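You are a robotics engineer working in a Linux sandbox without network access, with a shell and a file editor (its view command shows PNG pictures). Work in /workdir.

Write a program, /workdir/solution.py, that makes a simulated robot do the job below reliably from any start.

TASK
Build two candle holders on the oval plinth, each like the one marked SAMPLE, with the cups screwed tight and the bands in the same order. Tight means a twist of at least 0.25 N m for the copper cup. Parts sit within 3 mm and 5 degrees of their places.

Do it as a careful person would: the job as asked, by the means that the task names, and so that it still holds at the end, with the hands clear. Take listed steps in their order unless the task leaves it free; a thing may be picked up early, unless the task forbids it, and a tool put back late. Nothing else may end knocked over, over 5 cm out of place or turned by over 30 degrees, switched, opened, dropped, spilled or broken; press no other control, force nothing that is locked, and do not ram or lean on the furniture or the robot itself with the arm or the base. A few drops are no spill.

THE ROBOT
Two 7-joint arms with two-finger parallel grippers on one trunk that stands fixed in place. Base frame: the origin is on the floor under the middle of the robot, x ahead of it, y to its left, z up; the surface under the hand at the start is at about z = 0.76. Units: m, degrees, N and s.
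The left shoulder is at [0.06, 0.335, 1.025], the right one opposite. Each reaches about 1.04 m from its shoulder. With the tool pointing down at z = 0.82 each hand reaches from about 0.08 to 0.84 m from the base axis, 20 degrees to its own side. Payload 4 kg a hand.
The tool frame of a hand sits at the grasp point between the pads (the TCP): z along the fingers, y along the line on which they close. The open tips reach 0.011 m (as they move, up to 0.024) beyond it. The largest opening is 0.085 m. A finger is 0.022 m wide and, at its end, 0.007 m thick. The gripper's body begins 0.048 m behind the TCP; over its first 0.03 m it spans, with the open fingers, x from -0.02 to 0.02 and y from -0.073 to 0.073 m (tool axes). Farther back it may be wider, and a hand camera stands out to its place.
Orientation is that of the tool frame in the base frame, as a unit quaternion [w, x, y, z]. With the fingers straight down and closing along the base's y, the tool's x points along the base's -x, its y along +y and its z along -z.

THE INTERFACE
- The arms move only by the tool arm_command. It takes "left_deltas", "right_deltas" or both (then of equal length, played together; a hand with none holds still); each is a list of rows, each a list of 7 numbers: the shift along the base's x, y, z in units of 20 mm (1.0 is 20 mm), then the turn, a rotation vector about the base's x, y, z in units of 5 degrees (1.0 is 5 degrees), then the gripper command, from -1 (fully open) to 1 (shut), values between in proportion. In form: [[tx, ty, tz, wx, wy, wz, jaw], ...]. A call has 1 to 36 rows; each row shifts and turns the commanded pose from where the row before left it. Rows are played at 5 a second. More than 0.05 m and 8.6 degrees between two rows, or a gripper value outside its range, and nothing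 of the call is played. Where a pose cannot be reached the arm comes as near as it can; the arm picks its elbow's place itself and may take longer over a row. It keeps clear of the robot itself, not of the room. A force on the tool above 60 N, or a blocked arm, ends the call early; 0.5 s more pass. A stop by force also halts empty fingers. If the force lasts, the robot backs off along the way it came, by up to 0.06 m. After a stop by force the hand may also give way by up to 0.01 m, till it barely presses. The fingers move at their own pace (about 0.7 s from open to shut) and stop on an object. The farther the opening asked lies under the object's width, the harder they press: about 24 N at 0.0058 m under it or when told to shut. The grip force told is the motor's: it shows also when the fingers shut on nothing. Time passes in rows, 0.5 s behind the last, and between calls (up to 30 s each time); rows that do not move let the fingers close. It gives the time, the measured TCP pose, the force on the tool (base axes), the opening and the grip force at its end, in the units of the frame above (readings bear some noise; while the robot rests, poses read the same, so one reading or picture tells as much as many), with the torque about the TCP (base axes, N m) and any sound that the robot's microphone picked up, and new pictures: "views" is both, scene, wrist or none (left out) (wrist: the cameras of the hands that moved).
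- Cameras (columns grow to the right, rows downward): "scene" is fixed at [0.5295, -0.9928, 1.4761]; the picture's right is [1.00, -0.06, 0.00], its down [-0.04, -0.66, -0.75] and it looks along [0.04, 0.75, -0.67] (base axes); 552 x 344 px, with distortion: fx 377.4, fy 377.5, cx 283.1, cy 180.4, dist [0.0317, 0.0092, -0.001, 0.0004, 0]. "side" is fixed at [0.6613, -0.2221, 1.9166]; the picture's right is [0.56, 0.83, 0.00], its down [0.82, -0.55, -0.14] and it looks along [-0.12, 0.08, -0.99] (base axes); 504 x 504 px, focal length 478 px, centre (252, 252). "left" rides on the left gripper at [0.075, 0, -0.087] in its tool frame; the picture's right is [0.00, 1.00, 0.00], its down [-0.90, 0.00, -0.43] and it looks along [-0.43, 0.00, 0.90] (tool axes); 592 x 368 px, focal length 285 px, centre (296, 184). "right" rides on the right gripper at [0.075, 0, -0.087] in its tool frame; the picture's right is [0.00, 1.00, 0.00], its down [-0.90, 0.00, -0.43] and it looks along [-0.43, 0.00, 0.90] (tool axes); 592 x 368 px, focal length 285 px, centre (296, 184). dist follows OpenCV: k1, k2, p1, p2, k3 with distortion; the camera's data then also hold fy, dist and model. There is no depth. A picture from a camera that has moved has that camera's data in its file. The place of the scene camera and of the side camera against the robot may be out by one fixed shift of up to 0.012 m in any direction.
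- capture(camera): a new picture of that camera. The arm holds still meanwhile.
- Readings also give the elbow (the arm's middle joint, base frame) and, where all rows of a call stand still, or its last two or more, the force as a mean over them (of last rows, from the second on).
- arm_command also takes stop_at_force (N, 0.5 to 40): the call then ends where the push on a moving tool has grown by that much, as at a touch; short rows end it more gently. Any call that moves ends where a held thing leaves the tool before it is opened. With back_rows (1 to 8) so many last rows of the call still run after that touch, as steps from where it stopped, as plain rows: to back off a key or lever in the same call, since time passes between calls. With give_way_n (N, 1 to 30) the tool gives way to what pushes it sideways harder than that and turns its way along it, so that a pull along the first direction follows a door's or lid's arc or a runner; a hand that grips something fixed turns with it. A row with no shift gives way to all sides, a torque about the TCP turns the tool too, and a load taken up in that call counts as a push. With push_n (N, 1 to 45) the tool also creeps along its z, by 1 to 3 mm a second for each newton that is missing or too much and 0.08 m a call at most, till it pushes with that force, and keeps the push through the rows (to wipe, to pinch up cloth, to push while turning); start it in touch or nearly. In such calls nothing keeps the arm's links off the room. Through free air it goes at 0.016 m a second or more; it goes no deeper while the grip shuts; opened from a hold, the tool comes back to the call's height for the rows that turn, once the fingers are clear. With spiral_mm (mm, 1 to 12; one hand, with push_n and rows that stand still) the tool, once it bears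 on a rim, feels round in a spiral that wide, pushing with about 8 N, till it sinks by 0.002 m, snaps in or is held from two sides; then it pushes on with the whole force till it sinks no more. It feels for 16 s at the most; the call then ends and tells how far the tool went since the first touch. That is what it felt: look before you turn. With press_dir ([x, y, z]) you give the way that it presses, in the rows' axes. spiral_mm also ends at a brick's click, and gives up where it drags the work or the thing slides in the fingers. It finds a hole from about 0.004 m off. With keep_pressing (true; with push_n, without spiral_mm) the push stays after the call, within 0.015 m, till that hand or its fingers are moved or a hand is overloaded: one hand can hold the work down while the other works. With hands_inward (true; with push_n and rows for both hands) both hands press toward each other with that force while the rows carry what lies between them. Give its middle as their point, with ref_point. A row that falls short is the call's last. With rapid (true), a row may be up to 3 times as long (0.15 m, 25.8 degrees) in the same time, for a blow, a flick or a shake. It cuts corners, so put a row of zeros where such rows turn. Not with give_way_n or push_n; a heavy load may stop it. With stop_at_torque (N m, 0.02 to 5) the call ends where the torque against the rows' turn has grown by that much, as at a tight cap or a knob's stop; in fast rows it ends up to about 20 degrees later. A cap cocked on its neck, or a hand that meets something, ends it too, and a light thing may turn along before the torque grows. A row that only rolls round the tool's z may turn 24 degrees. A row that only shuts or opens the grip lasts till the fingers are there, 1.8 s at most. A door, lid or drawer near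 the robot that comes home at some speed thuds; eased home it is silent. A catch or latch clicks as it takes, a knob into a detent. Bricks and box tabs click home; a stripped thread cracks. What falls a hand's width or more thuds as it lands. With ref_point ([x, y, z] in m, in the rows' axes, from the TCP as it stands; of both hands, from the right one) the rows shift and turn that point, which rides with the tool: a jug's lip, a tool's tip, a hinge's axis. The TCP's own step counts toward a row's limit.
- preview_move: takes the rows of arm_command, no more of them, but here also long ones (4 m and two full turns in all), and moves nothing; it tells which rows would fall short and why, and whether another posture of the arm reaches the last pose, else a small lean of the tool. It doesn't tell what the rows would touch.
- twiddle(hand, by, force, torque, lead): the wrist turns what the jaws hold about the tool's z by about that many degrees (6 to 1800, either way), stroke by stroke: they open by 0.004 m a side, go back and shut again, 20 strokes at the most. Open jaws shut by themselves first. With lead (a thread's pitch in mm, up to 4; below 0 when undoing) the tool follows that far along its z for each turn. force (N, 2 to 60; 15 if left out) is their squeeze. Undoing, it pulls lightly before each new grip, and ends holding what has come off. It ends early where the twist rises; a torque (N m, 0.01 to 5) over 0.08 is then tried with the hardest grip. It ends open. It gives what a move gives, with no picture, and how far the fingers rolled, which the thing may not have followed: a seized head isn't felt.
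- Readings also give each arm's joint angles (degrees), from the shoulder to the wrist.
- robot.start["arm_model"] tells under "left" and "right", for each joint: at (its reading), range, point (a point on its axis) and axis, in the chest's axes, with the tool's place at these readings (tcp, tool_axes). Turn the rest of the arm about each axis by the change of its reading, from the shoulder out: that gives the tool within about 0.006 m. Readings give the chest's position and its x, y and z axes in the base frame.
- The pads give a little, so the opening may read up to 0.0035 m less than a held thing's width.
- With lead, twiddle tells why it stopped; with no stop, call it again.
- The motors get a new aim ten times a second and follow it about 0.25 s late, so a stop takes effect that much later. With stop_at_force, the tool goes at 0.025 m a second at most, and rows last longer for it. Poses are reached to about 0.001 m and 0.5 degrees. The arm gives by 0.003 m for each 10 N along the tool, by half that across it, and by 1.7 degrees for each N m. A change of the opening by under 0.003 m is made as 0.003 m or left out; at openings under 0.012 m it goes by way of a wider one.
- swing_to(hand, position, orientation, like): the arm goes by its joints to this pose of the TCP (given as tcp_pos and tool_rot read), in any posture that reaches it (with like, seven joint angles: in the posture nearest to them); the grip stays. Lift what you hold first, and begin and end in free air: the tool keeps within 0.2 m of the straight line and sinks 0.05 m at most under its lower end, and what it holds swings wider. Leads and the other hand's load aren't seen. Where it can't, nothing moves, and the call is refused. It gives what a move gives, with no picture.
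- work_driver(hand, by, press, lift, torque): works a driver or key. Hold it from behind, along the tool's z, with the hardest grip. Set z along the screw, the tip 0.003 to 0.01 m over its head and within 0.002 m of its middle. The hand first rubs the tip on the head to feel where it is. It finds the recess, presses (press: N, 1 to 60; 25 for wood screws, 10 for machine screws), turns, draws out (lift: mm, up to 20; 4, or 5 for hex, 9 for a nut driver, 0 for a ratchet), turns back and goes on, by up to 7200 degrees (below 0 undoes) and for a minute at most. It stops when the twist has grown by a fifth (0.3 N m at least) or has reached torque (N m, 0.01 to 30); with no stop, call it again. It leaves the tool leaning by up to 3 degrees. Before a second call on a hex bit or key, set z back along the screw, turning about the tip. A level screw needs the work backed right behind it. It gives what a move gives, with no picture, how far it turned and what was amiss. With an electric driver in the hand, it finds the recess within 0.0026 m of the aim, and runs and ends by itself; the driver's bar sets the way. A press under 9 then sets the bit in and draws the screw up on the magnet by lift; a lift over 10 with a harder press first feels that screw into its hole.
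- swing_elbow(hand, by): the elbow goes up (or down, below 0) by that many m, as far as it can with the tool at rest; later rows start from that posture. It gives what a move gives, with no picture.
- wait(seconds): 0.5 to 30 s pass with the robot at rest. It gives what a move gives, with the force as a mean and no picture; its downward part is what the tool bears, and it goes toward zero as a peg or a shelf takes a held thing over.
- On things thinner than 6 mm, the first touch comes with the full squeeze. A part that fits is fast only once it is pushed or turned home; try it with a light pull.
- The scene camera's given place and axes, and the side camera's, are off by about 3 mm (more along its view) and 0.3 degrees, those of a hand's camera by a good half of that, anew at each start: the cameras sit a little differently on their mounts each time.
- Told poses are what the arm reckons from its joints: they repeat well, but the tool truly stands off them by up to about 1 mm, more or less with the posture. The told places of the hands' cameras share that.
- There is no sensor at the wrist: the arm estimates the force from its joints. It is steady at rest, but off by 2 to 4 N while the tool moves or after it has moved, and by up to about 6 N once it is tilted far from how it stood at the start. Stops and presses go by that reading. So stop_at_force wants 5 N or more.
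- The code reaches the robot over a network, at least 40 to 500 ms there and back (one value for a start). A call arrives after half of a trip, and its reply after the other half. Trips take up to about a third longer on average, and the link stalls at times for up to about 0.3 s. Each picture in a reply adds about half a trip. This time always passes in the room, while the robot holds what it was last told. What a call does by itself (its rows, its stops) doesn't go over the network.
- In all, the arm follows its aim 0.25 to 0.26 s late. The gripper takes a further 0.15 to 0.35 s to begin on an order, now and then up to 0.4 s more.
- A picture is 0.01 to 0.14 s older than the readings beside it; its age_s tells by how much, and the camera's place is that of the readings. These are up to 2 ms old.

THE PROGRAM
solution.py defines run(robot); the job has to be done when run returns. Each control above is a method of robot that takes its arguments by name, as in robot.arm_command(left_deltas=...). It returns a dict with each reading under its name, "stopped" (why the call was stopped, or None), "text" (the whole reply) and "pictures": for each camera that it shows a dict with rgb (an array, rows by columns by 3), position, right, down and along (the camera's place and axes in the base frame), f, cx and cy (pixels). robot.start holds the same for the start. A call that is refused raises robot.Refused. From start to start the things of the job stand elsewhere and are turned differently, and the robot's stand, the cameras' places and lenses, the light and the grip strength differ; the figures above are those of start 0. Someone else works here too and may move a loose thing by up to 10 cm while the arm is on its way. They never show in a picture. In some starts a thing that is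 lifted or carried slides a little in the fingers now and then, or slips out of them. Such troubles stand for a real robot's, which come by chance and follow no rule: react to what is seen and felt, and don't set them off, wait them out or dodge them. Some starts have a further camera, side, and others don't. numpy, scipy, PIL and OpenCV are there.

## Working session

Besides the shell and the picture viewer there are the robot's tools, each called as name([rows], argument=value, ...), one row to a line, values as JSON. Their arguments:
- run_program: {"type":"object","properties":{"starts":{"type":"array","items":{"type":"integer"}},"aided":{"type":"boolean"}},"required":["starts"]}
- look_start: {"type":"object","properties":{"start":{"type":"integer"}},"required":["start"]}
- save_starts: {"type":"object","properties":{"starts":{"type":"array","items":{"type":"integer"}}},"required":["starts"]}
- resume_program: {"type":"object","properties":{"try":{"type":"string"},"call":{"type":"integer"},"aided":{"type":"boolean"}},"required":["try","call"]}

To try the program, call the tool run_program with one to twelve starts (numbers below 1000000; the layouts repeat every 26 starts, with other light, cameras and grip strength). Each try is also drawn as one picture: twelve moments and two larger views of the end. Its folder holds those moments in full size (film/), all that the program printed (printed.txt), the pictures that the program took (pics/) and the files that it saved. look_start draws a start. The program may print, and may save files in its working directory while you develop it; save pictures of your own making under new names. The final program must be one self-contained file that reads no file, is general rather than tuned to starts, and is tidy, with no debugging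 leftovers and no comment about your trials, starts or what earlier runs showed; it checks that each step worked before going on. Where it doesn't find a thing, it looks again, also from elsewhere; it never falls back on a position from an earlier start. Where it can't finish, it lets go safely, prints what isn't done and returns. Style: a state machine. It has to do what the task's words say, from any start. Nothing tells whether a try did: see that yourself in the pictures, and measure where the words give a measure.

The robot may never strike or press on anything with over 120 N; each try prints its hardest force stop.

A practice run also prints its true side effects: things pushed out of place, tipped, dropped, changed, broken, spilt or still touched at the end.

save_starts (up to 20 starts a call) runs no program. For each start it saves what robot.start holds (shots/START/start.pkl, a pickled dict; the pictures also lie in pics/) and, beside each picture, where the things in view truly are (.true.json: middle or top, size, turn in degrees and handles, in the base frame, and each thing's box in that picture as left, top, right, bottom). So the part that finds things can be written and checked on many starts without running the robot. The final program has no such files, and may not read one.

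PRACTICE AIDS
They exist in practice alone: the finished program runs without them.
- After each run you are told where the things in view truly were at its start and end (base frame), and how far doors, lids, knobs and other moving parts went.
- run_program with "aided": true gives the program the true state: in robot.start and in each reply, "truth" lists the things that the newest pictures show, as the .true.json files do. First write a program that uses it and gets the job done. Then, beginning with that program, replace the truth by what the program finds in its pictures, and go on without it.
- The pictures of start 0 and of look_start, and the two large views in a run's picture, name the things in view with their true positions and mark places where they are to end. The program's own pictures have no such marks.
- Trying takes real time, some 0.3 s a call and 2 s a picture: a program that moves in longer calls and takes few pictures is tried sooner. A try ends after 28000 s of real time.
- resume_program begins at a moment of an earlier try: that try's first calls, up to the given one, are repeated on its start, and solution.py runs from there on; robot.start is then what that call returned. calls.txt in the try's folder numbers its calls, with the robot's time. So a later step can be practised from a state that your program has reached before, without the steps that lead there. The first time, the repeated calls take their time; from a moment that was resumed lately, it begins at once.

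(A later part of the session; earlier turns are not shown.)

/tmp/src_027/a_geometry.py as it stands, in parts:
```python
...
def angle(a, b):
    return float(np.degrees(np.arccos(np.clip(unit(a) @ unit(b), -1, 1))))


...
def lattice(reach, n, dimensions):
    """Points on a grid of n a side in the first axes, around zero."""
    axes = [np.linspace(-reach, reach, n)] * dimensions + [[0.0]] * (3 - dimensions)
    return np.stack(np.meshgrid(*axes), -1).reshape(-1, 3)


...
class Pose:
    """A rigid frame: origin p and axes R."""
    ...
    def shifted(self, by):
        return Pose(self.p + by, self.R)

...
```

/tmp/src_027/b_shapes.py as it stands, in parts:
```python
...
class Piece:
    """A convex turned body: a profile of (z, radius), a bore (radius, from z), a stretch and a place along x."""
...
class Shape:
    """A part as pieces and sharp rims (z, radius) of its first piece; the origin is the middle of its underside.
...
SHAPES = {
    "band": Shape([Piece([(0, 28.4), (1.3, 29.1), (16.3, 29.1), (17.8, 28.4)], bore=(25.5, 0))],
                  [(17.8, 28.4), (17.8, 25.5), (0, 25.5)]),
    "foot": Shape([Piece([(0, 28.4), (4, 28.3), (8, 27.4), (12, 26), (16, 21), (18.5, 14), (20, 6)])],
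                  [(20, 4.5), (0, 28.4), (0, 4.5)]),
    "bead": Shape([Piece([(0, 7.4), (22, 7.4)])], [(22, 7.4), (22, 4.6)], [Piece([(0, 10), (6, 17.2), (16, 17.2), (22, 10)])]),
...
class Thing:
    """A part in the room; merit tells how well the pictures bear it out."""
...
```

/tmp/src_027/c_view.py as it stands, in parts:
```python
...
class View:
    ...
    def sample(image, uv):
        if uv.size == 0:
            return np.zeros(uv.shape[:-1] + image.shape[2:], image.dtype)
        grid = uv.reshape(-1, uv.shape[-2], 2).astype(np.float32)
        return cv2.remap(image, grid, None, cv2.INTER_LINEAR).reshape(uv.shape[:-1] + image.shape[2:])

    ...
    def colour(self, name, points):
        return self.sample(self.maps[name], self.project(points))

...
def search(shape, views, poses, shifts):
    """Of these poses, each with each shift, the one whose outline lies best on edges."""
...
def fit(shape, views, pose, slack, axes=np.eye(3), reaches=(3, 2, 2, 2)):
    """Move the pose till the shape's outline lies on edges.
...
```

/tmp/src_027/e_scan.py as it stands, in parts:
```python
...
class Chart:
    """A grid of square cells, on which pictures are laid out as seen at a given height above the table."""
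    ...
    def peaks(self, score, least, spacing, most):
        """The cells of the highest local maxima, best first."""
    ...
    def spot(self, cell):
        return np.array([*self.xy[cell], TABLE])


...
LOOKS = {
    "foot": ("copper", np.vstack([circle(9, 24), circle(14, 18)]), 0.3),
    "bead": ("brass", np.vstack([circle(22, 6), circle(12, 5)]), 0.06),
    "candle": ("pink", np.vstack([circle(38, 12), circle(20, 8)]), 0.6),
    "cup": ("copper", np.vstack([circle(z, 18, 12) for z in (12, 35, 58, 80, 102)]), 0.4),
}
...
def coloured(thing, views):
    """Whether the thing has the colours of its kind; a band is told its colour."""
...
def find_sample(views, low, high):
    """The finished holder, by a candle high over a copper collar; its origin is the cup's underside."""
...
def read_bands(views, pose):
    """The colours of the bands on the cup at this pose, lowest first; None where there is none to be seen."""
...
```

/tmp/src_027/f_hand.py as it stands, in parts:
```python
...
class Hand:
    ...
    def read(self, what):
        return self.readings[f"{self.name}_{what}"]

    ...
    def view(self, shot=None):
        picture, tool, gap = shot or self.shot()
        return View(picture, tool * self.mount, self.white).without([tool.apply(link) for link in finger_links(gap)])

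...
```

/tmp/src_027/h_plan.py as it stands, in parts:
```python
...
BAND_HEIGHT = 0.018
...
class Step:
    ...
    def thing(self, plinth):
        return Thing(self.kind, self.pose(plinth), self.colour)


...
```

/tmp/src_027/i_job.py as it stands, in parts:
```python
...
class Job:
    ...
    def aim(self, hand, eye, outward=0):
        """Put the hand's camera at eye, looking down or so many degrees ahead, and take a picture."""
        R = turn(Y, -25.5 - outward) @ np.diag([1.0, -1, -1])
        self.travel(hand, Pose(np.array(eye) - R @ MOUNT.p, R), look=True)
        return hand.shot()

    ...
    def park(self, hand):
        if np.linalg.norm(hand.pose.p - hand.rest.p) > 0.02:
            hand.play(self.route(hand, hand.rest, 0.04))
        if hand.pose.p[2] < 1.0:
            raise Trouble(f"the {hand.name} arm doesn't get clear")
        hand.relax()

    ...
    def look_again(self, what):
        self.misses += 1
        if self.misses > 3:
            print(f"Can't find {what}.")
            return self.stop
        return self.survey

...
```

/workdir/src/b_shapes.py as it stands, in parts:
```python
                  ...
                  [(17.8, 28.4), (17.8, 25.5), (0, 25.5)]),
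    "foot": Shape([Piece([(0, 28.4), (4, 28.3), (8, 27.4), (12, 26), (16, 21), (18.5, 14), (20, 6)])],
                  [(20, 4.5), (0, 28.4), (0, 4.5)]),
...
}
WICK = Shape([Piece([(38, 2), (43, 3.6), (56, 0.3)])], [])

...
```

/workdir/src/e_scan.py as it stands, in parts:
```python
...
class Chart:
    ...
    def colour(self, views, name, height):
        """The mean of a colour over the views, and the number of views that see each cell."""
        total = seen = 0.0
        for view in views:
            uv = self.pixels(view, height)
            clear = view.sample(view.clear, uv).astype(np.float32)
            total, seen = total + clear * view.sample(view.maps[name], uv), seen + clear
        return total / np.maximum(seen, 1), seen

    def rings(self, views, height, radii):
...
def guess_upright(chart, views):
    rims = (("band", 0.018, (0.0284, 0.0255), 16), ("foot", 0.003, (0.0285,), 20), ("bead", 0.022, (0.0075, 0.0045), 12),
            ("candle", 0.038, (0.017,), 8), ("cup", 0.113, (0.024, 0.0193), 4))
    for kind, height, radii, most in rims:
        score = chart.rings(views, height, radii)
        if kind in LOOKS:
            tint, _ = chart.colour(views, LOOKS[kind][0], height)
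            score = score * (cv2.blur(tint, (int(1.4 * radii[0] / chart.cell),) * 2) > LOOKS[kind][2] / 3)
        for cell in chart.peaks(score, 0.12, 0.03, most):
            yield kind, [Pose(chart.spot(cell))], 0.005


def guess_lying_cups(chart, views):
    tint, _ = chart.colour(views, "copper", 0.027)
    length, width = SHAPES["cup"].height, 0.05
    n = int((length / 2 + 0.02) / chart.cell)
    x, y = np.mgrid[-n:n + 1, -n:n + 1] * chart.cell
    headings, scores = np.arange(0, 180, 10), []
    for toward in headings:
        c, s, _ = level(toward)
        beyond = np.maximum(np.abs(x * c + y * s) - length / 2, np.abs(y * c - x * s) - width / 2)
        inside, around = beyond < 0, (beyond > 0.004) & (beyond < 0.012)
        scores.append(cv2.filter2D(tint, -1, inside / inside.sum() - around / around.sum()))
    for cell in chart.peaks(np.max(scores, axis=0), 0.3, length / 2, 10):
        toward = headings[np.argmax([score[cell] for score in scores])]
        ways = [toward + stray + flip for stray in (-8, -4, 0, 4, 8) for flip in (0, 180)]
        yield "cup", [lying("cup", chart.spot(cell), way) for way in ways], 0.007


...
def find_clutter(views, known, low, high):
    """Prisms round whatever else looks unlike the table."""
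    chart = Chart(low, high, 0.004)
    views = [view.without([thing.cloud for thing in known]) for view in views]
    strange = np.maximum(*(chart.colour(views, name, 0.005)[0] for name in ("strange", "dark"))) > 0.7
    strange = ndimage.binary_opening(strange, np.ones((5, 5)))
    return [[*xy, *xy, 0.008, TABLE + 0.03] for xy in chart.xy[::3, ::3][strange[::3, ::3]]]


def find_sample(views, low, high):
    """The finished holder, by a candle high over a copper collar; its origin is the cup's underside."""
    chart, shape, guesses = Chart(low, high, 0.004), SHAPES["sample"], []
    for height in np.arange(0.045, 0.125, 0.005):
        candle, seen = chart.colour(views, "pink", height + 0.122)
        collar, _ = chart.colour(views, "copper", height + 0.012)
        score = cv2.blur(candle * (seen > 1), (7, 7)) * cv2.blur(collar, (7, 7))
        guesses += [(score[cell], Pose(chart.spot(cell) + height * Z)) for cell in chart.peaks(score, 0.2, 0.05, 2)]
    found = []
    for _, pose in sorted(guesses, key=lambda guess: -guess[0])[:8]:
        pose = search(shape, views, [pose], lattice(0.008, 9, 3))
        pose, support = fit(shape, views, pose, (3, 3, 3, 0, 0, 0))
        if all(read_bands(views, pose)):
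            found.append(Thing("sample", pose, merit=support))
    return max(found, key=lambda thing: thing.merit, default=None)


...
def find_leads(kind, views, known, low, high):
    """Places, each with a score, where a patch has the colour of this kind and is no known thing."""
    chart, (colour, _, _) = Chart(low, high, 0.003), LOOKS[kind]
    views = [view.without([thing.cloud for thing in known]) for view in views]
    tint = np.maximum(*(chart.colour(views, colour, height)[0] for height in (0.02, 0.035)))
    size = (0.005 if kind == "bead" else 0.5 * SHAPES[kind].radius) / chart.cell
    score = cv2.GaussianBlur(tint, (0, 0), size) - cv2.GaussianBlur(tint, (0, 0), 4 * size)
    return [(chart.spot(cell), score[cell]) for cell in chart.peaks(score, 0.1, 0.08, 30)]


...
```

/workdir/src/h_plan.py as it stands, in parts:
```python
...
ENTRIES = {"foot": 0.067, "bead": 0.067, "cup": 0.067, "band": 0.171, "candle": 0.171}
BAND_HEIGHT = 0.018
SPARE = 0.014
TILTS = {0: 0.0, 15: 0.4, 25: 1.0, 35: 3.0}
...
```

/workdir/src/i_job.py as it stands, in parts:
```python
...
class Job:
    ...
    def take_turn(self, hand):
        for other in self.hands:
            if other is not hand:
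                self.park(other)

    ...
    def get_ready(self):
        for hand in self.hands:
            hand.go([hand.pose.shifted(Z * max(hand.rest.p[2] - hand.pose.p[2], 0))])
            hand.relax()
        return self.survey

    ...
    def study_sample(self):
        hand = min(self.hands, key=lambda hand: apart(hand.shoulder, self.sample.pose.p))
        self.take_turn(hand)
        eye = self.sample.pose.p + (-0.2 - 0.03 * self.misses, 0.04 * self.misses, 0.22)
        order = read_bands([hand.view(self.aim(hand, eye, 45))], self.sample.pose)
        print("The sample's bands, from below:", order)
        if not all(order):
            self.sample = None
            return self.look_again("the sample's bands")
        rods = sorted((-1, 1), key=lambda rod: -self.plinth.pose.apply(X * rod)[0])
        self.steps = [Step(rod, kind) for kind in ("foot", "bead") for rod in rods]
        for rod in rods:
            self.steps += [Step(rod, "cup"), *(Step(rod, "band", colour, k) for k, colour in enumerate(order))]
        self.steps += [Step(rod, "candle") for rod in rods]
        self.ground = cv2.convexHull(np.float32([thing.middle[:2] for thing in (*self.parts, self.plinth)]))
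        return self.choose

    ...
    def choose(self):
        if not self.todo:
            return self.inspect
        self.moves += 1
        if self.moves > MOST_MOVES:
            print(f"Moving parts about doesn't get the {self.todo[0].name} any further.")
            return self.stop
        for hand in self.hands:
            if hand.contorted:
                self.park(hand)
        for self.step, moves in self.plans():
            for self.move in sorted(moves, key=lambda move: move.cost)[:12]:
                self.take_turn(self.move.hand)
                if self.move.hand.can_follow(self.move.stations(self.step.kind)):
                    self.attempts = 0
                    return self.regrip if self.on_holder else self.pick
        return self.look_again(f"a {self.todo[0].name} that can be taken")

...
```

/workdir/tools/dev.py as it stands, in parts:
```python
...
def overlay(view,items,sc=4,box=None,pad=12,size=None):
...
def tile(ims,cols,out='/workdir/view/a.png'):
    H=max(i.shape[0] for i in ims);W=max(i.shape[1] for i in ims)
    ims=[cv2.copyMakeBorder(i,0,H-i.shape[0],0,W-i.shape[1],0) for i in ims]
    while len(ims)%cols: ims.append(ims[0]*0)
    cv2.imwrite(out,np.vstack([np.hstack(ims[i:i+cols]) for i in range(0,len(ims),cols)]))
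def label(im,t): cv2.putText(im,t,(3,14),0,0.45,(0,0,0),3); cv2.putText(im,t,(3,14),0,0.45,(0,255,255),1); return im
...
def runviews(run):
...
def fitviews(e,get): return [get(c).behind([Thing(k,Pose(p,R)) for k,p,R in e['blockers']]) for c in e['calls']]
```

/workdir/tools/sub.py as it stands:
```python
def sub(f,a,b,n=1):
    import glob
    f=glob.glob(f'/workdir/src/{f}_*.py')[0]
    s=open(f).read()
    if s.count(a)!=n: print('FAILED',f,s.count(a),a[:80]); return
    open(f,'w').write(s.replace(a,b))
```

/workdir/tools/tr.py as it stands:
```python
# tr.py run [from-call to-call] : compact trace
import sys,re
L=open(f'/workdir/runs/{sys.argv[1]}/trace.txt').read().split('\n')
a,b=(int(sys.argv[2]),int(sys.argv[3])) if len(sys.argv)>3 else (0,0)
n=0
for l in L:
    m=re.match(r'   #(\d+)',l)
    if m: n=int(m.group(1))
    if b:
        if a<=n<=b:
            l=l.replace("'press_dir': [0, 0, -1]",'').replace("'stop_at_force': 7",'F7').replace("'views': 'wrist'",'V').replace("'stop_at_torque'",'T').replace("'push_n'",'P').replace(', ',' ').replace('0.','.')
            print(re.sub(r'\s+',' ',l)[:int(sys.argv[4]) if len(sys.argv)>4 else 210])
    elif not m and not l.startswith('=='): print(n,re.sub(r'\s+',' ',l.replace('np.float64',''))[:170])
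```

```bash
cd /workdir && cat > /tmp/e.py <<'E'
exec(open('/workdir/tools/sub.py').read())
sub('b','''    "foot": Shape([Piece([(0, 28.4), (4, 28.3), (8, 27.4), (12, 26), (16, 21), (18.5, 14), (20, 6)])],''',
'''    "foot": Shape([Piece([(0, 28.4), (4, 28.4), (8, 27.9), (12, 26.6), (14, 25.2), (16, 22.5), (18.5, 16), (20, 8)])],''')
sub('i','''            if other is not hand:
                self.park(other)''','''            if other is not hand or hand.contorted:
                self.park(other)''')
sub('i','''        for hand in self.hands:
            if hand.contorted:
                self.park(hand)
        for self.step''','''        for self.step''')
E
python3 /tmp/e.py; grep -h "  parts" runs/02[2-7]*/trace.txt | sed -e 's/.*sample/sample/' | uniq | awk '{print}' | tr -d '()array[],' | awk '{printf "%s %s %s %s | ", $2,$3,$4,$5} END {print ""}'; python3 tools/tr.py 027_start1039 5 36 120 | grep -v "^ fit" | cut -c1-130
```

```text
0.7481 -0.1011 0.8383 0.74 | 0.8753 -0.0404 0.84 0.8 | 0.8223 -0.2143 0.8394 0.78 | 0.8471 -0.2228 0.8395 0.76 | 0.8152 -0.1255 0.8376 0.69 | 0.7938 -0.0731 0.839 0.75 | 0.7979 -0.1478 0.8389 0.75 | 0.8272 -0.1477 0.8391 0.75 | 0.8728 -0.1704 0.8395 0.75 | 0.7962 -0.0602 0.8394 0.72 | 0.7366 -0.145 0.8387 0.77 | 0.8271 -0.1849 0.8388 0.75 | 0.8471 -0.1593 0.8399 0.75 | 0.8001 -0.2421 0.8388 0.83 | 0.7354 -0.1451 0.8405 0.64 | 0.8275 -0.1847 0.8403 0.75 | 0.8457 -0.1597 0.8384 0.77 | 0.8604 -0.1207 0.8389 0.77 | 0.7446 -0.1564 0.8395 0.83 | 0.858 -0.1928 0.8393 0.8 | 0.7988 -0.0736 0.8384 0.76 | 0.8013 -0.2405 0.8389 0.78 | 0.7367 -0.1451 0.8383 0.77 | 0.8267 -0.1841 0.8385 0.77 | 0.8476 -0.1596 0.839 0.77 | 0.8606 -0.1234 0.8386 0.74 | None    | 0.7454 -0.1577 0.8368 0.66 | 0.8574 -0.1916 0.8396 0.75 | 0.7977 -0.074 0.8387 0.75 | 0.7436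 -0.2574 0.8029 0.47 | 0.7293 -0.2554 0.8389 0.72 | 
 #5 t=18 l n=1 p [.4501 .4999 1.0599] F [-.1 .3 -.7] T [-.17 -.06 -.13] gap .0853 q [-22 16 2 85 -1 79 1] 
 #6 t=23 l n=22 {V} p [.5601 .1988 1.039] F [-.5 .8 -1.7] T [-.1 -.09 -.06] gap .0853 q [11 14 -10 98 16 46 -30] 
 #7 t=26 l n=9 {V} p [.6181 .2002 1.0393] F [-.1 .6 -.4] T [.01 -.02 -.11] gap .0853 q [39 14 19 120 113 15 -129] 
 #8 t=32 l n=17 {V} p [.5602 .4201 1.0387] F [.9 -.8 -3.0] T [.02 .01 -.03] gap .0853 q [-40 14 -32 100 5 43 7] 
 #9 t=34 l n=11 p [.449 .5004 1.0604] F [1.4 .7 -1.8] T [-.14 .21 -.07] gap .0853 q [-42 18 -25 84 8 79 -6] 
 #10 t=35 r n=1 p [.4501 -.4999 1.0602] F [.2 1.5 .9] T [-.25 -.09 .03] gap .0853 q [-22 16 3 85 -1 79 1] 
 #11 t=42 r n=33 {V} p [.5603 -.0009 1.0392] F [.8 .4 .3] T [-.15 .08 -.03] gap .0853 q [34 27 -12 78 27 58 -55] 
 #12 t=45 r n=8 {V} p [.6186 -.0004 1.0389] F [.6 2.2 1.8] T [-.16 .09 -.14] gap .0853 q [61 28 20 99 68 30 -102] 
 #13 t=49 r n=17 {V} p [.5601 -.2199 1.0391] F [-.1 2.1 1.3] T [-.19 .13 -.13] gap .0853 q [14 13 -3 99 12 44 -23] 
 #14 t=52 r n=8 {V} p [.6201 -.2198 1.0388] F [.4 2.6 .9] T [-.24 -.09 -.19] gap .0853 q [74 26 74 122 59 -15 -80] 
 #15 t=57 r n=18 {V} p [.5591 -.4501 1.0397] F [.9 2.7 -.3] T [-.23 .2 -.13] gap .0853 q [34 24 75 100 135 -58 -126] 
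 parts [('foot' [.491 -.469] .91 '') ('pink band' [.517 -.565] .89 '') ('candle' [.558 -.491] .89 '') ('silver band' [.4
== examine 
== study_sample 
 #16 t=65 r n=17 {V} p [.6007 -.2573 .9229] F [-.4 2.5 .9] T [-.19 -.23 -.3] gap .0853 q [57 58 60 144 5 -69 -50] 
== survey 
 #17 t=70 r n=21 p [.4499 -.5013 1.06] F [.3 .3 .0] T [.01 .16 -.01] gap .0853 q [25 30 79 86 150 -88 -149] 
 #18 swing_to ('right' [-24.0 15.9 -.4 85.2 .1 78.6 .6] None)
 #19 t=85 l n=1 p [.4493 .5 1.0602] F [.0 1.2 -2.4] T [-.22 -.07 -.11] gap .0853 q [-42 18 -25 84 8 79 -6] 
 #20 t=92 l n=28 {V} p [.4715 .08 1.0098] F [.6 -.1 -1.1] T [.11 -.03 -.12] gap .0853 q [12 17 -38 104 37 50 -68] 
 #21 t=94 l n=9 {V} p [.5285 .0803 1.0082] F [-.1 -.7 -1.2] T [.19 -.11 .03] gap .0853 q [31 20 -23 122 96 47 -128] 
 #22 t=97 l n=11 {V} p [.6503 .0996 1.0093] F [.6 1.1 -2.2] T [-.15 -.14 -.08] gap .0853 q [3 37 -42 77 46 59 -54] 
 #23 t=100 l n=8 {V} p [.7092 .0998 1.0095] F [.6 1.2 -2.1] T [.14 -.21 -.15] gap .0853 q [19 32 -17 98 96 33 -109] 
 #24 t=104 l n=18 {V} p [.6499 .3295 1.0091] F [1.3 .2 -1.9] T [-.04 .05 -.06] gap .0853 q [-29 31 -46 89 35 47 -27] 
 #25 t=107 l n=15 {V} p [.47 .3504 1.0086] F [1.5 1.8 -1.9] T [-.23 .05 -.16] gap .0853 q [-68 5 -67 118 7 34 -2] 
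 #26 t=111 l n=12 p [.45 .5001 1.06] F [.4 -.6 -2.1] T [.04 -.11 -.07] gap .0853 q [-58 24 -51 83 18 82 -16] 
 #27 swing_to ('left' [-24.6 16.1 -.9 84.8 .0 79.0 1.0] None)
 #28 t=114 r n=1 p [.4498 -.4999 1.0599] F [1.3 1.6 .6] T [-.18 .26 -.1] gap .0853 q [-24 16 0 85 0 79 1] 
 #29 t=120 r n=26 {V} p [.4695 -.1193 1.0093] F [.5 2.0 .5] T [-.14 -.01 -.03] gap .0853 q [21 11 -19 108 27 45 -56] 
 #30 t=123 r n=9 {V} p [.5292 -.1197 1.0093] F [-.5 1.9 .5] T [-.1 -.15 -.2] gap .0853 q [38 15 -7 127 101 38 -132] 
 #31 t=126 r n=11 {V} p [.6496 -.1 1.0084] F [-.5 3.2 .6] T [-.51 -.12 -.11] gap .0853 q [9 34 -31 77 37 55 -49] 
 #32 t=129 r n=8 {V} p [.7094 -.0999 1.0091] F [.1 1.3 1.4] T [-.15 .01 -.02] gap .0853 q [32 31 3 99 90 23 -110] 
 #33 t=133 r n=18 {V} p [.6485 -.3296 1.0093] F [1.1 1.8 .5] T [-.2 .29 .0] gap .0853 q [-24 28 -37 89 27 44 -21] 
 #34 t=137 r n=17 {V} p [.6308 -.5507 1.0093] F [.5 1.4 .3] T [-.1 .18 -.05] gap .0853 q [-52 34 -43 81 20 49 9] 
 #35 t=140 r n=13 {V} p [.4695 -.5497 1.0089] F [1.1 .8 .5] T [-.04 .27 -.11] gap .0853 q [-84 19 -58 107 6 40 27] 
 #36 t=144 r n=17 {V} p [.4696 -.3302 1.0093] F [-.1 1.2 1.2] T [-.12 -.13 -.06] gap .0853 q [-60 4 -61 118 6 34 -5] 
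 parts [('pink band' [.517 -.566] .89 '') ('foot' [.491 -.469] .87 '') ('candle' [.485 -.038] .86 '') ('silver band' [.4
== examine 
== study_sample 
```

```bash
cd /workdir && cat > /tmp/s.py <<'E'
exec(open('/workdir/tools/dev.py').read())
ims=[]
for run in ('027_start1036','027_start1039'):
    L,get=runviews(run)
    E=[e for e in L if e['what']=='view' and e['state']=='survey' and e['call']<16]
    views=[get(e['call']) for e in E if angle(e['cam'][1][:,2],-Z)>20]
    print([ (e['call']) for e in E if angle(e['cam'][1][:,2],-Z)>20])
    chart, shape, guesses = Chart((0.55, -0.6), (1.1, 0.6), 0.004), SHAPES["sample"], []
    for height in np.arange(0.045, 0.125, 0.005):
        candle, seen = chart.colour(views, "pink", height + 0.122)
        collar, _ = chart.colour(views, "copper", height + 0.012)
        score = cv2.blur(candle * (seen > 1), (7, 7)) * cv2.blur(collar, (7, 7))
        guesses += [(score[cell], Pose(chart.spot(cell) + height * Z)) for cell in chart.peaks(score, 0.1, 0.05, 2)]
    for s, pose in sorted(guesses, key=lambda guess: -guess[0])[:12]:
        p = search(shape, views, [pose], lattice(0.008, 9, 3))
        p, support = fit(shape, views, p, (3, 3, 3, 0, 0, 0))
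        print('%.2f'%s,pose.p,p.p,'%.2f'%support,read_bands(views,p))
    ims+=[v.rgb.astype(np.uint8)[:,:,::-1].copy() for v in views]
tile(ims,3)
E
python3 /tmp/s.py
```

```text
[7, 12, 14]
0.83 [ 0.846 -0.188  0.835] [ 0.8574 -0.1916  0.8396] 0.75 ['silver', 'black', 'pink', 'silver']
0.82 [ 0.854 -0.188  0.83 ] [ 0.8575 -0.1917  0.8395] 0.74 ['silver', 'black', 'pink', 'silver']
0.82 [ 0.858 -0.192  0.825] [ 0.8577 -0.1917  0.8393] 0.74 ['silver', 'black', 'pink', 'silver']
0.78 [ 0.842 -0.188  0.84 ] [ 0.8548 -0.1896  0.8413] 0.57 ['silver', 'black', 'pink', 'silver']
0.74 [ 0.866 -0.192  0.82 ] [ 0.8573 -0.1916  0.8195] 0.49 [None, 'silver', 'black', 'pink']
0.72 [ 0.834 -0.188  0.845] [ 0.8441 -0.1814  0.8483] 0.40 ['silver', 'black', 'pink', 'silver']
0.67 [ 0.87  -0.196  0.815] [ 0.8576 -0.192   0.8182] 0.48 [None, 'silver', 'black', 'pink']
0.63 [ 0.83  -0.184  0.85 ] [ 0.8405 -0.1781  0.8509] 0.36 ['silver', 'silver', 'pink', 'silver']
0.59 [ 0.878 -0.204  0.81 ] [ 0.8774 -0.2042  0.8071] 0.37 [None, 'silver', 'black', 'pink']
0.55 [ 0.826 -0.184  0.855] [ 0.8337 -0.1767  0.8542] 0.34 ['silver', 'silver', 'pink', 'silver']
0.49 [ 0.882 -0.204  0.805] [ 0.8783 -0.204   0.8061] 0.37 [None, 'silver', 'black', 'pink']
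0.45 [ 0.822 -0.184  0.86 ] [ 0.8333 -0.1765  0.8545] 0.34 ['silver', 'silver', 'pink', 'silver']
[7, 12, 14]
0.33 [ 0.71  -0.24   0.805] [ 0.711  -0.2423  0.7953] 0.41 ['silver', 'silver', None, None]
0.33 [ 0.746 -0.26   0.805] [ 0.7436 -0.2574  0.8029] 0.47 ['silver', 'silver', 'silver', 'pink']
0.32 [ 0.742 -0.256  0.81 ] [ 0.732  -0.2569  0.8029] 0.48 [None, None, 'silver', 'silver']
0.31 [ 0.742 -0.252  0.815] [ 0.7438 -0.2589  0.8234] 0.46 ['silver', 'pink', 'silver', 'silver']
0.28 [ 0.738 -0.252  0.82 ] [ 0.7301 -0.256   0.8163] 0.55 [None, 'silver', 'silver', 'pink']
0.26 [ 0.734 -0.244  0.825] [ 0.7262 -0.2491  0.8223] 0.48 [None, 'silver', 'silver', 'pink']
0.25 [ 0.706 -0.232  0.81 ] [ 0.71   -0.2278  0.805 ] 0.40 ['silver', 'silver', None, None]
0.22 [ 0.734 -0.244  0.83 ] [ 0.7262 -0.2491  0.8224] 0.48 [None, 'silver', 'silver', 'pink']
0.21 [ 0.706 -0.228  0.815] [ 0.7101 -0.2267  0.8058] 0.40 ['silver', None, None, None]
0.14 [ 0.73  -0.236  0.835] [ 0.7245 -0.2453  0.826 ] 0.43 [None, 'silver', 'silver', 'pink']
0.11 [ 0.722 -0.236  0.84 ] [ 0.7243 -0.2456  0.832 ] 0.39 [None, 'silver', 'black', 'pink']
0.10 [ 0.722 -0.232  0.845] [ 0.7162 -0.2241  0.8393] 0.40 [None, None, 'silver', 'silver']
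```

View /workdir/view/a.png

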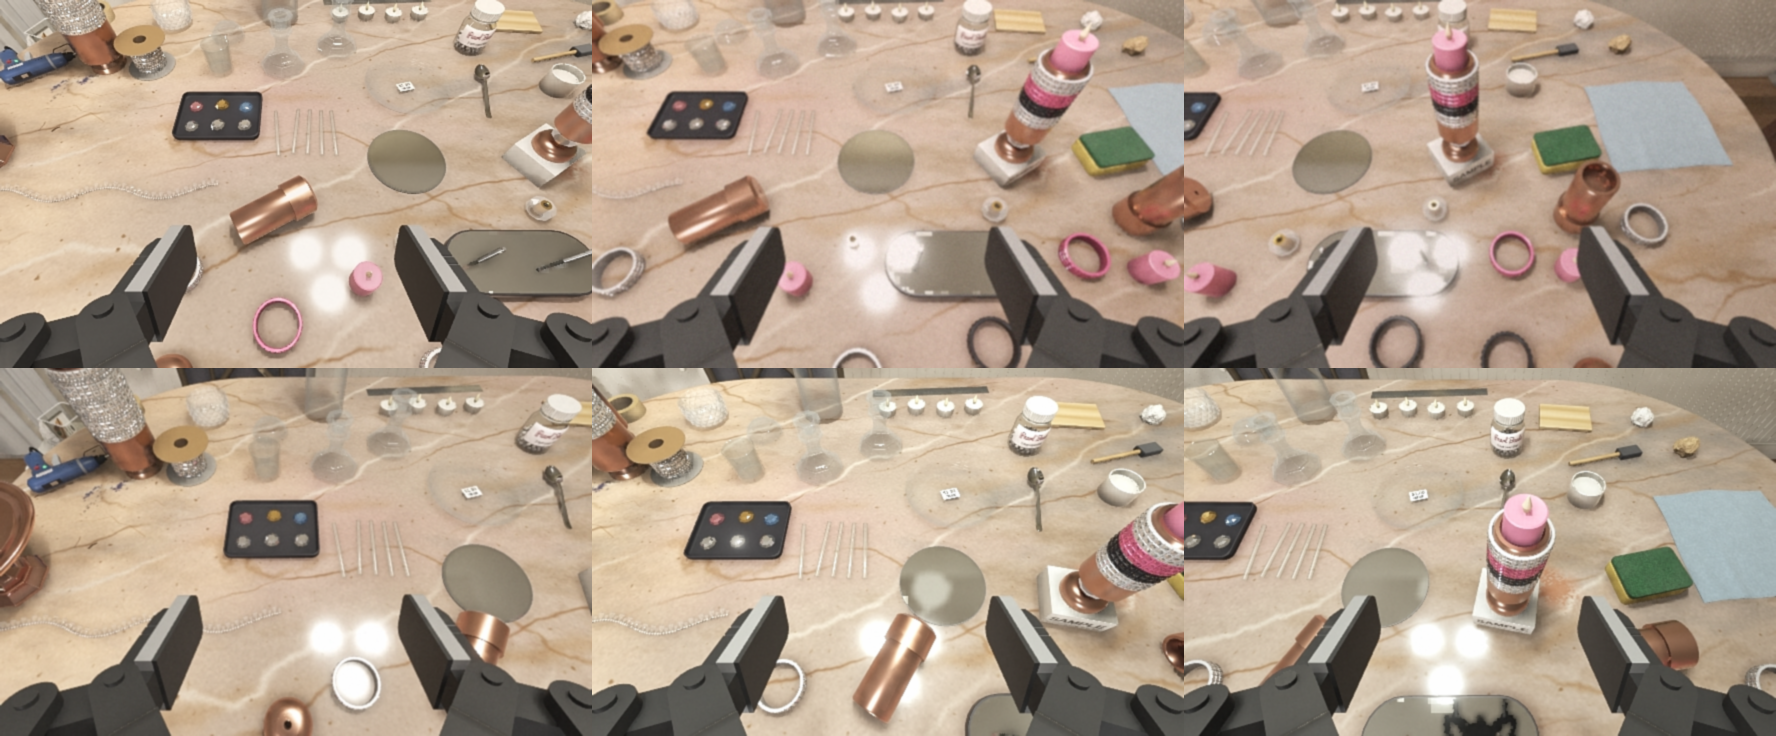

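```bash
cd /workdir && cat > /tmp/e.py <<'E'
exec(open('/workdir/tools/sub.py').read())
sub('e','''        candle, seen = chart.colour(views, "pink", height + 0.122)
        collar, _ = chart.colour(views, "copper", height + 0.012)
        score = cv2.blur(candle * (seen > 1), (7, 7)) * cv2.blur(collar, (7, 7))
''','''        candle, collar = chart.colour(views, "pink", height + 0.122), chart.colour(views, "copper", height + 0.012)
        score = cv2.blur(candle, (7, 7)) * cv2.blur(collar, (7, 7))
''')
sub('e','''    chart, shape, guesses = Chart(low, high, 0.004), SHAPES["sample"], []''','''    chart, guesses = Chart(low, high, 0.004), []''')
sub('e','''    found = []
    for _, pose in sorted(guesses, key=lambda guess: -guess[0])[:8]:
        pose = search(shape, views, [pose], lattice(0.008, 9, 3))
        pose, support = fit(shape, views, pose, (3, 3, 3, 0, 0, 0))
        if all(read_bands(views, pose)):
            found.append(Thing("sample", pose, merit=support))
    return max(found, key=lambda thing: thing.merit, default=None)
''','''    found = [verify_sample(views, pose) for _, pose in sorted(guesses, key=lambda guess: -guess[0])[:16]]
    return max(filter(None, found), key=lambda thing: thing.merit, default=None)


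def verify_sample(views, pose):
    """The sample near this pose, where the views show its outline and four bands right over a bare collar; else None."""
    shape = SHAPES["sample"]
    pose, support = fit(shape, views, search(shape, views, [pose], lattice(0.008, 9, 3)), (3, 3, 3, 0, 0, 0))
    banded = all(read_bands(views, pose)) and not read_bands(views, pose.shifted(-BAND_HEIGHT * Z))[0]
    return Thing("sample", pose, merit=support) if banded and support > 0.55 else None
''')
sub('e','''        """The mean of a colour over the views, and the number of views that see each cell."""''','''        """The mean of a colour over the views that see each cell."""''')
sub('e','''        return total / np.maximum(seen, 1), seen
''','''        return total / np.maximum(seen, 1)
''')
sub('e','''            tint, _ = chart.colour(views, LOOKS[kind][0], height)''','''            tint = chart.colour(views, LOOKS[kind][0], height)''')
sub('e','''    tint, _ = chart.colour(views, "copper", 0.027)''','''    tint = chart.colour(views, "copper", 0.027)''')
sub('e','''chart.colour(views, name, 0.005)[0] for''','''chart.colour(views, name, 0.005) for''')
sub('e','''chart.colour(views, colour, height)[0] for''','''chart.colour(views, colour, height) for''')
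sub('h','''BAND_HEIGHT = 0.018
''','')
sub('b','''WICK = Shape(''','''BAND_HEIGHT = 0.018
WICK = Shape(''')
sub('i','''        order = read_bands([hand.view(self.aim(hand, eye, 45))], self.sample.pose)
        print("The sample's bands, from below:", order)
        if not all(order):
            self.sample = None
            return self.look_again("the sample's bands")
''','''        views = [hand.view(self.aim(hand, eye, 45))]
        self.sample = verify_sample(views, self.sample.pose)
        if not self.sample:
            return self.look_again("the sample's bands")
        order = read_bands(views, self.sample.pose)
        print("The sample's bands, from below:", ", ".join(order))
''')
E
python3 /tmp/e.py; grep -n "chart.colour\|\.colour(views" src/*.py tools/*.py | cut -c1-150
cat > tools/sampletest.py <<'E'
exec(open('/workdir/tools/dev.py').read())
import time
for run in sys.argv[1:]:
    run=os.path.basename(run); L,get=runviews(run)
    V=[e for e in L if e['what']=='view']; first=[e for e in V if e['state']=='study_sample'][0]['call']
    views=[get(e['call']) for e in V if e['state']=='survey' and e['call']<min(first,17) and angle(e['cam'][1][:,2],-Z)>20]
    t=time.time(); s=find_sample(views,(0.55,-0.6),(1.1,0.6)); t=time.time()-t
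    last=[e for e in V if e['state']=='study_sample'][-1]['call']
    c=s and verify_sample([get(last)],s.pose)
    print(run,len(views),s and (s.pose.p,round(s.merit,2)),c and (np.round((c.pose.p-s.pose.p)*1000,1),round(c.merit,2),''.join(x[0] for x in read_bands([get(last)],c.pose))),'%.1fs'%t,flush=True)
E
(python3 tools/sampletest.py runs/02[2-4]* > /tmp/o1 & python3 tools/sampletest.py runs/02[5-7]* > /tmp/o2; wait); cat /tmp/o1 /tmp/o2
```

```text
src/e_scan.py:146:            tint = chart.colour(views, LOOKS[kind][0], height)
src/e_scan.py:153:    tint = chart.colour(views, "copper", 0.027)
src/e_scan.py:194:    strange = np.maximum(*(chart.colour(views, name, 0.005) for name in ("strange", "dark"))) > 0.7
src/e_scan.py:203:        candle, collar = chart.colour(views, "pink", height + 0.122), chart.colour(views, "copper", height + 0.012)
src/e_scan.py:239:    tint = np.maximum(*(chart.colour(views, colour, height) for height in (0.02, 0.035)))
022_start29 3 (array([ 0.7481, -0.1011,  0.8383]), 0.74) (array([-1.6, -0.5,  0.7]), 0.73, 'sbps') 1.3s
022_start30 3 (array([ 0.8753, -0.0404,  0.84  ]), 0.8) (array([-1.3, -0.1, -0.1]), 0.73, 'sbps') 1.1s
022_start33 3 (array([ 0.8223, -0.2143,  0.8394]), 0.78) (array([-2.4,  0.1,  0.8]), 0.74, 'sbps') 1.0s
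022_start42 3 (array([ 0.8471, -0.2228,  0.8395]), 0.76) (array([-1.2, -0.6,  0.3]), 0.76, 'sbps') 0.9s
022_start49 3 (array([ 0.8152, -0.1255,  0.8376]), 0.69) (array([-1.3,  0.5,  1.6]), 0.74, 'sbps') 1.1s
022_start60 3 (array([ 0.7938, -0.0731,  0.839 ]), 0.75) (array([-0.8, -0.5,  0.1]), 0.72, 'sbps') 1.1s
023_start57 3 (array([ 0.7979, -0.1478,  0.8389]), 0.75) (array([-2.6,  0.2,  0.8]), 0.73, 'sbps') 1.1s
023_start61 3 (array([ 0.8272, -0.1477,  0.8391]), 0.75) (array([-2.3,  0.1,  1.7]), 0.77, 'sbps') 1.0s
023_start62 3 (array([ 0.8728, -0.1704,  0.8395]), 0.75) (array([-1.9,  0.7,  0.7]), 0.77, 'sbps') 0.9s
023_start64 3 (array([ 0.7962, -0.0602,  0.8394]), 0.72) (array([-1. ,  1. ,  0.6]), 0.74, 'sbps') 1.1s
024_start66 3 (array([ 0.7366, -0.145 ,  0.8387]), 0.77) (array([-1.9, -0.1,  1.5]), 0.75, 'sbps') 1.1s
024_start69 3 (array([ 0.8271, -0.1849,  0.8388]), 0.75) (array([-1.6, -0.1,  0.7]), 0.74, 'sbps') 1.0s
024_start70 3 (array([ 0.8471, -0.1593,  0.8399]), 0.75) (array([-1.5,  0. , -0. ]), 0.72, 'sbps') 1.0s
025_start52 3 (array([ 0.8001, -0.2421,  0.8388]), 0.83) (array([-1.3,  0.3,  0.2]), 0.77, 'sbps') 1.2s
025_start92 3 (array([ 0.7354, -0.1451,  0.8405]), 0.64) (array([0.8, 1. , 3.7]), 0.71, 'sbps') 1.1s
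025_start95 3 (array([ 0.8275, -0.1847,  0.8403]), 0.75) (array([-1.3,  0.2, -0.4]), 0.7, 'sbps') 1.0s
025_start96 3 (array([ 0.8457, -0.1597,  0.8384]), 0.77) (array([-0.5, -0.2,  0.6]), 0.71, 'sbps') 1.0s
026_start71 3 (array([ 0.8604, -0.1207,  0.8389]), 0.77) (array([-2.1, -0.6,  1.1]), 0.76, 'sbps') 1.0s
026_start73 3 (array([ 0.7446, -0.1564,  0.8395]), 0.83) (array([-0.9, -0.7,  0.5]), 0.75, 'sbps') 1.0s
026_start74 3 (array([ 0.858 , -0.1928,  0.8393]), 0.8) (array([-1.5, -0. ,  0.7]), 0.76, 'sbps') 1.0s
026_start76 3 (array([ 0.7988, -0.0736,  0.8384]), 0.76) (array([-2.9, -0.4,  1. ]), 0.72, 'sbps') 1.2s
027_start1014 3 (array([ 0.8013, -0.2405,  0.8389]), 0.78) (array([-1.9,  0.1,  0.5]), 0.71, 'sbps') 1.0s
027_start1028 3 (array([ 0.7367, -0.1451,  0.8383]), 0.77) (array([-3. , -0.1,  1.5]), 0.7, 'sbps') 1.1s
027_start1031 3 (array([ 0.8267, -0.1841,  0.8385]), 0.77) (array([-1.9,  0.5,  0.4]), 0.76, 'sbps') 0.9s
027_start1032 3 (array([ 0.8476, -0.1596,  0.839 ]), 0.77) (array([-2.6, -0.4,  1.1]), 0.71, 'sbps') 1.0s
027_start1033 3 (array([ 0.8606, -0.1234,  0.8386]), 0.74) (array([-2.1,  0.8,  1.1]), 0.73, 'sbps') 1.0s
027_start1035 3 None None 0.9s
027_start1036 3 (array([ 0.8574, -0.1916,  0.8396]), 0.75) (array([-1. , -0.3, -0.3]), 0.69, 'sbps') 1.0s
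027_start1038 3 (array([ 0.7977, -0.074 ,  0.8387]), 0.75) (array([-1.1,  0.2,  0.6]), 0.75, 'sbps') 1.2s
027_start1039 3 (array([ 0.7297, -0.2557,  0.8386]), 0.82) (array([-1.7,  0.7,  0.9]), 0.76, 'sbps') 1.0s
```

```bash
cd /workdir && cat > /tmp/s.py <<'E'
exec(open('/workdir/tools/dev.py').read())
ims=[]
for run in ('027_start1035',):
    L,get=runviews(run)
    E=[e for e in L if e['what']=='view' and e['state']=='survey' and e['call']<16]
    views=[get(e['call']) for e in E if angle(e['cam'][1][:,2],-Z)>20]
    chart, shape, guesses = Chart((0.55, -0.6), (1.1, 0.6), 0.004), SHAPES["sample"], []
    for height in np.arange(0.045, 0.125, 0.005):
        candle = chart.colour(views, "pink", height + 0.122)
        collar = chart.colour(views, "copper", height + 0.012)
        score = cv2.blur(candle, (7, 7)) * cv2.blur(collar, (7, 7))
        guesses += [(score[cell], Pose(chart.spot(cell) + height * Z)) for cell in chart.peaks(score, 0.1, 0.05, 2)]
    for s, pose in sorted(guesses, key=lambda guess: -guess[0])[:8]:
        p = search(shape, views, [pose], lattice(0.008, 9, 3))
        p, support = fit(shape, views, p, (3, 3, 3, 0, 0, 0))
        print('%.2f'%s,pose.p,p.p,'%.2f'%support,read_bands(views,p),read_bands(views,p.shifted(-0.018*Z))[0],views[2].white)
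    ims+=[v.rgb.astype(np.uint8)[:,:,::-1].copy() for v in views[1:]]
    ims+=[cv2.merge([(views[2].maps[k]*255).astype(np.uint8) for k in ('pink','brass','copper')])]
L,get=runviews('027_start1014')
for e in L:
    if e['what']=='fit' and e['who']=='pick' and e['kind']=='cup':
        v=fitviews(e,get)[0]; print(e['calls'],e['pose'][0],e['support'],coloured(Thing('cup',Pose(*e['pose'])),[v]))
        ims.append(label(overlay(v,[(SHAPES['cup'],Pose(*e['pose']))],size=368,pad=25),str(e['calls'])))
tile(ims,3)
E
python3 /tmp/s.py; python3 tools/tr.py 027_start1014 | grep -n "cup" | cut -c1-200 | head -20
```

```text
91:110  move right cup [ 0.737 -0.5132 0.7895] -> [ 0.569 -0.2996 0.76 ] tilt -50 rolls -41 -74 cost 1.60 None cpu 1.6
92:111  fit pick cup p [ 0.7381 -0.5142 0.7888] moved [ 0.1 0. -0.7] tilt 93.0 sup 0.74
93:116  fit see_hold cup p [ 0.5686 -0.3006 0.7841] moved [ 0. 0.5 -0.3] tilt 0.3 sup 0.77
94:116  fit see_hold cup p [ 0.5686 -0.3005 0.784 ] moved [-0. 0.6 -0.4] tilt 0.4 sup 0.77
95:116  fit see_hold cup p [ 0.5686 -0.3005 0.784 ] moved [-0. 0.6 -0.4] tilt 0.4 sup 0.77
96:116  fit see_hold cup p [ 0.5685 -0.3004 0.7839] moved [ 0.9 -2.3 1.5] tilt 0.5 sup 0.77
97:116  fit see_hold cup p [ 0.5685 -0.3004 0.7839] moved [0.1 0.2 1.4] tilt 0.6 sup 0.76
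98:116  fit see_hold cup p [ 0.5685 -0.3005 0.7746] moved [ 0.3 -0.5 0.2] tilt 0.6 sup 0.36
99:116  fit see_hold cup p [ 0.5739 -0.3171 0.7776] moved [ 0.1 -0.6 -0.3] tilt 21.5 sup 0.35
100:116  fit see_hold cup p [ 0.569 -0.3019 0.7523] moved [ 0.1 0.1 -0.1] tilt 0.3 sup 0.39
101:116  fit see_hold cup p [ 0.567 -0.294 0.7511] moved [ 0.7 0.3 -0.7] tilt 5.3 sup 0.37
102:122  move right cup [0.6952 0.1189 0.7589] -> [ 0.659 -0.1196 0.818 ] tilt 25 rolls -5 30 cost 1.68 ((60.0), (-120.0)) cpu 0.7
103:123  fit pick cup p [0.6949 0.1179 0.7594] moved [-0.3 -0.1 0.5] tilt 0.0 sup 0.86
105:144  fit find_fallen cup p [0.6953 0.1165 0.76 ] moved [ 0.1 -1.2 -0. ] tilt 0.7 sup 0.78
106:144  fit find_fallen cup p [0.6952 0.1167 0.77 ] moved [ 1. -1. -6.] tilt 0.3 sup 0.39
107:144  fit find_fallen cup p [0.6948 0.115 0.7563] moved [-0.4 -0.7 0.3] tilt 0.1 sup 0.63
108:144  fit find_fallen cup p [0.6744 0.1211 0.7416] moved [-4.5 0.4 3. ] tilt 33.9 sup 0.36
109:144  fit find_fallen cup p [0.6907 0.0865 0.7408] moved [ 1.1 -1.2 -0.8] tilt 30.4 sup 0.32
110:144  fit find_fallen cup p [0.7038 0.0772 0.762 ] moved [-0.7 1. -1.6] tilt 29.2 sup 0.30
111:144  fit find_fallen cup p [0.7056 0.0984 0.7531] moved [-1.1 -0.1 2.6] tilt 30.0 sup 0.28Traceback (most recent call last):
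  File "/tmp/s.py", line 16, in <module>
    print('%.2f'%s,pose.p,p.p,'%.2f'%support,read_bands(views,p),read_bands(views,p.shifted(-0.018*Z))[0],views[2].white)
                                                                                                          ^^^^^^^^^^^^^^
AttributeError: 'View' object has no attribute 'white'
```

```bash
cd /workdir && sed -i 's/,views\[2\].white)/,views[2].entry["white"])/' /tmp/s.py && python3 /tmp/s.py
```

```text
0.47 [ 0.742 -0.156  0.82 ] [ 0.7436 -0.1577  0.8227] 0.45 [None, 'silver', 'black', 'pink'] None [208. 196. 171.]
0.46 [ 0.738 -0.156  0.825] [ 0.7436 -0.1577  0.8227] 0.45 [None, 'silver', 'black', 'pink'] None [208. 196. 171.]
0.45 [ 0.746 -0.16   0.815] [ 0.7439 -0.1573  0.8088] 0.49 [None, None, 'silver', 'pink'] None [208. 196. 171.]
0.43 [ 0.73  -0.156  0.83 ] [ 0.7385 -0.1597  0.8217] 0.36 [None, 'silver', 'silver', 'pink'] None [208. 196. 171.]
0.43 [ 0.75  -0.164  0.81 ] [ 0.744  -0.1574  0.8086] 0.49 [None, None, 'silver', 'pink'] None [208. 196. 171.]
0.41 [ 0.73  -0.156  0.835] [ 0.7389 -0.16    0.8251] 0.35 [None, 'silver', 'silver', 'pink'] None [208. 196. 171.]
0.39 [ 0.754 -0.168  0.805] [ 0.7468 -0.1605  0.798 ] 0.45 [None, None, 'silver', 'black'] None [208. 196. 171.]
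0.36 [ 0.726 -0.156  0.84 ] [ 0.735  -0.1601  0.836 ] 0.34 [None, 'silver', 'silver', 'pink'] None [208. 196. 171.]
[111] [ 0.7381 -0.5142  0.7888] 0.737579955064876 True
[123] [0.6949 0.1179 0.7594] 0.8552605360803923 False
[147] [ 0.5682 -0.3012  0.7594] 0.7801321276856132 True
[257] [0.6954 0.1179 0.76  ] 0.850630091775894 True
```

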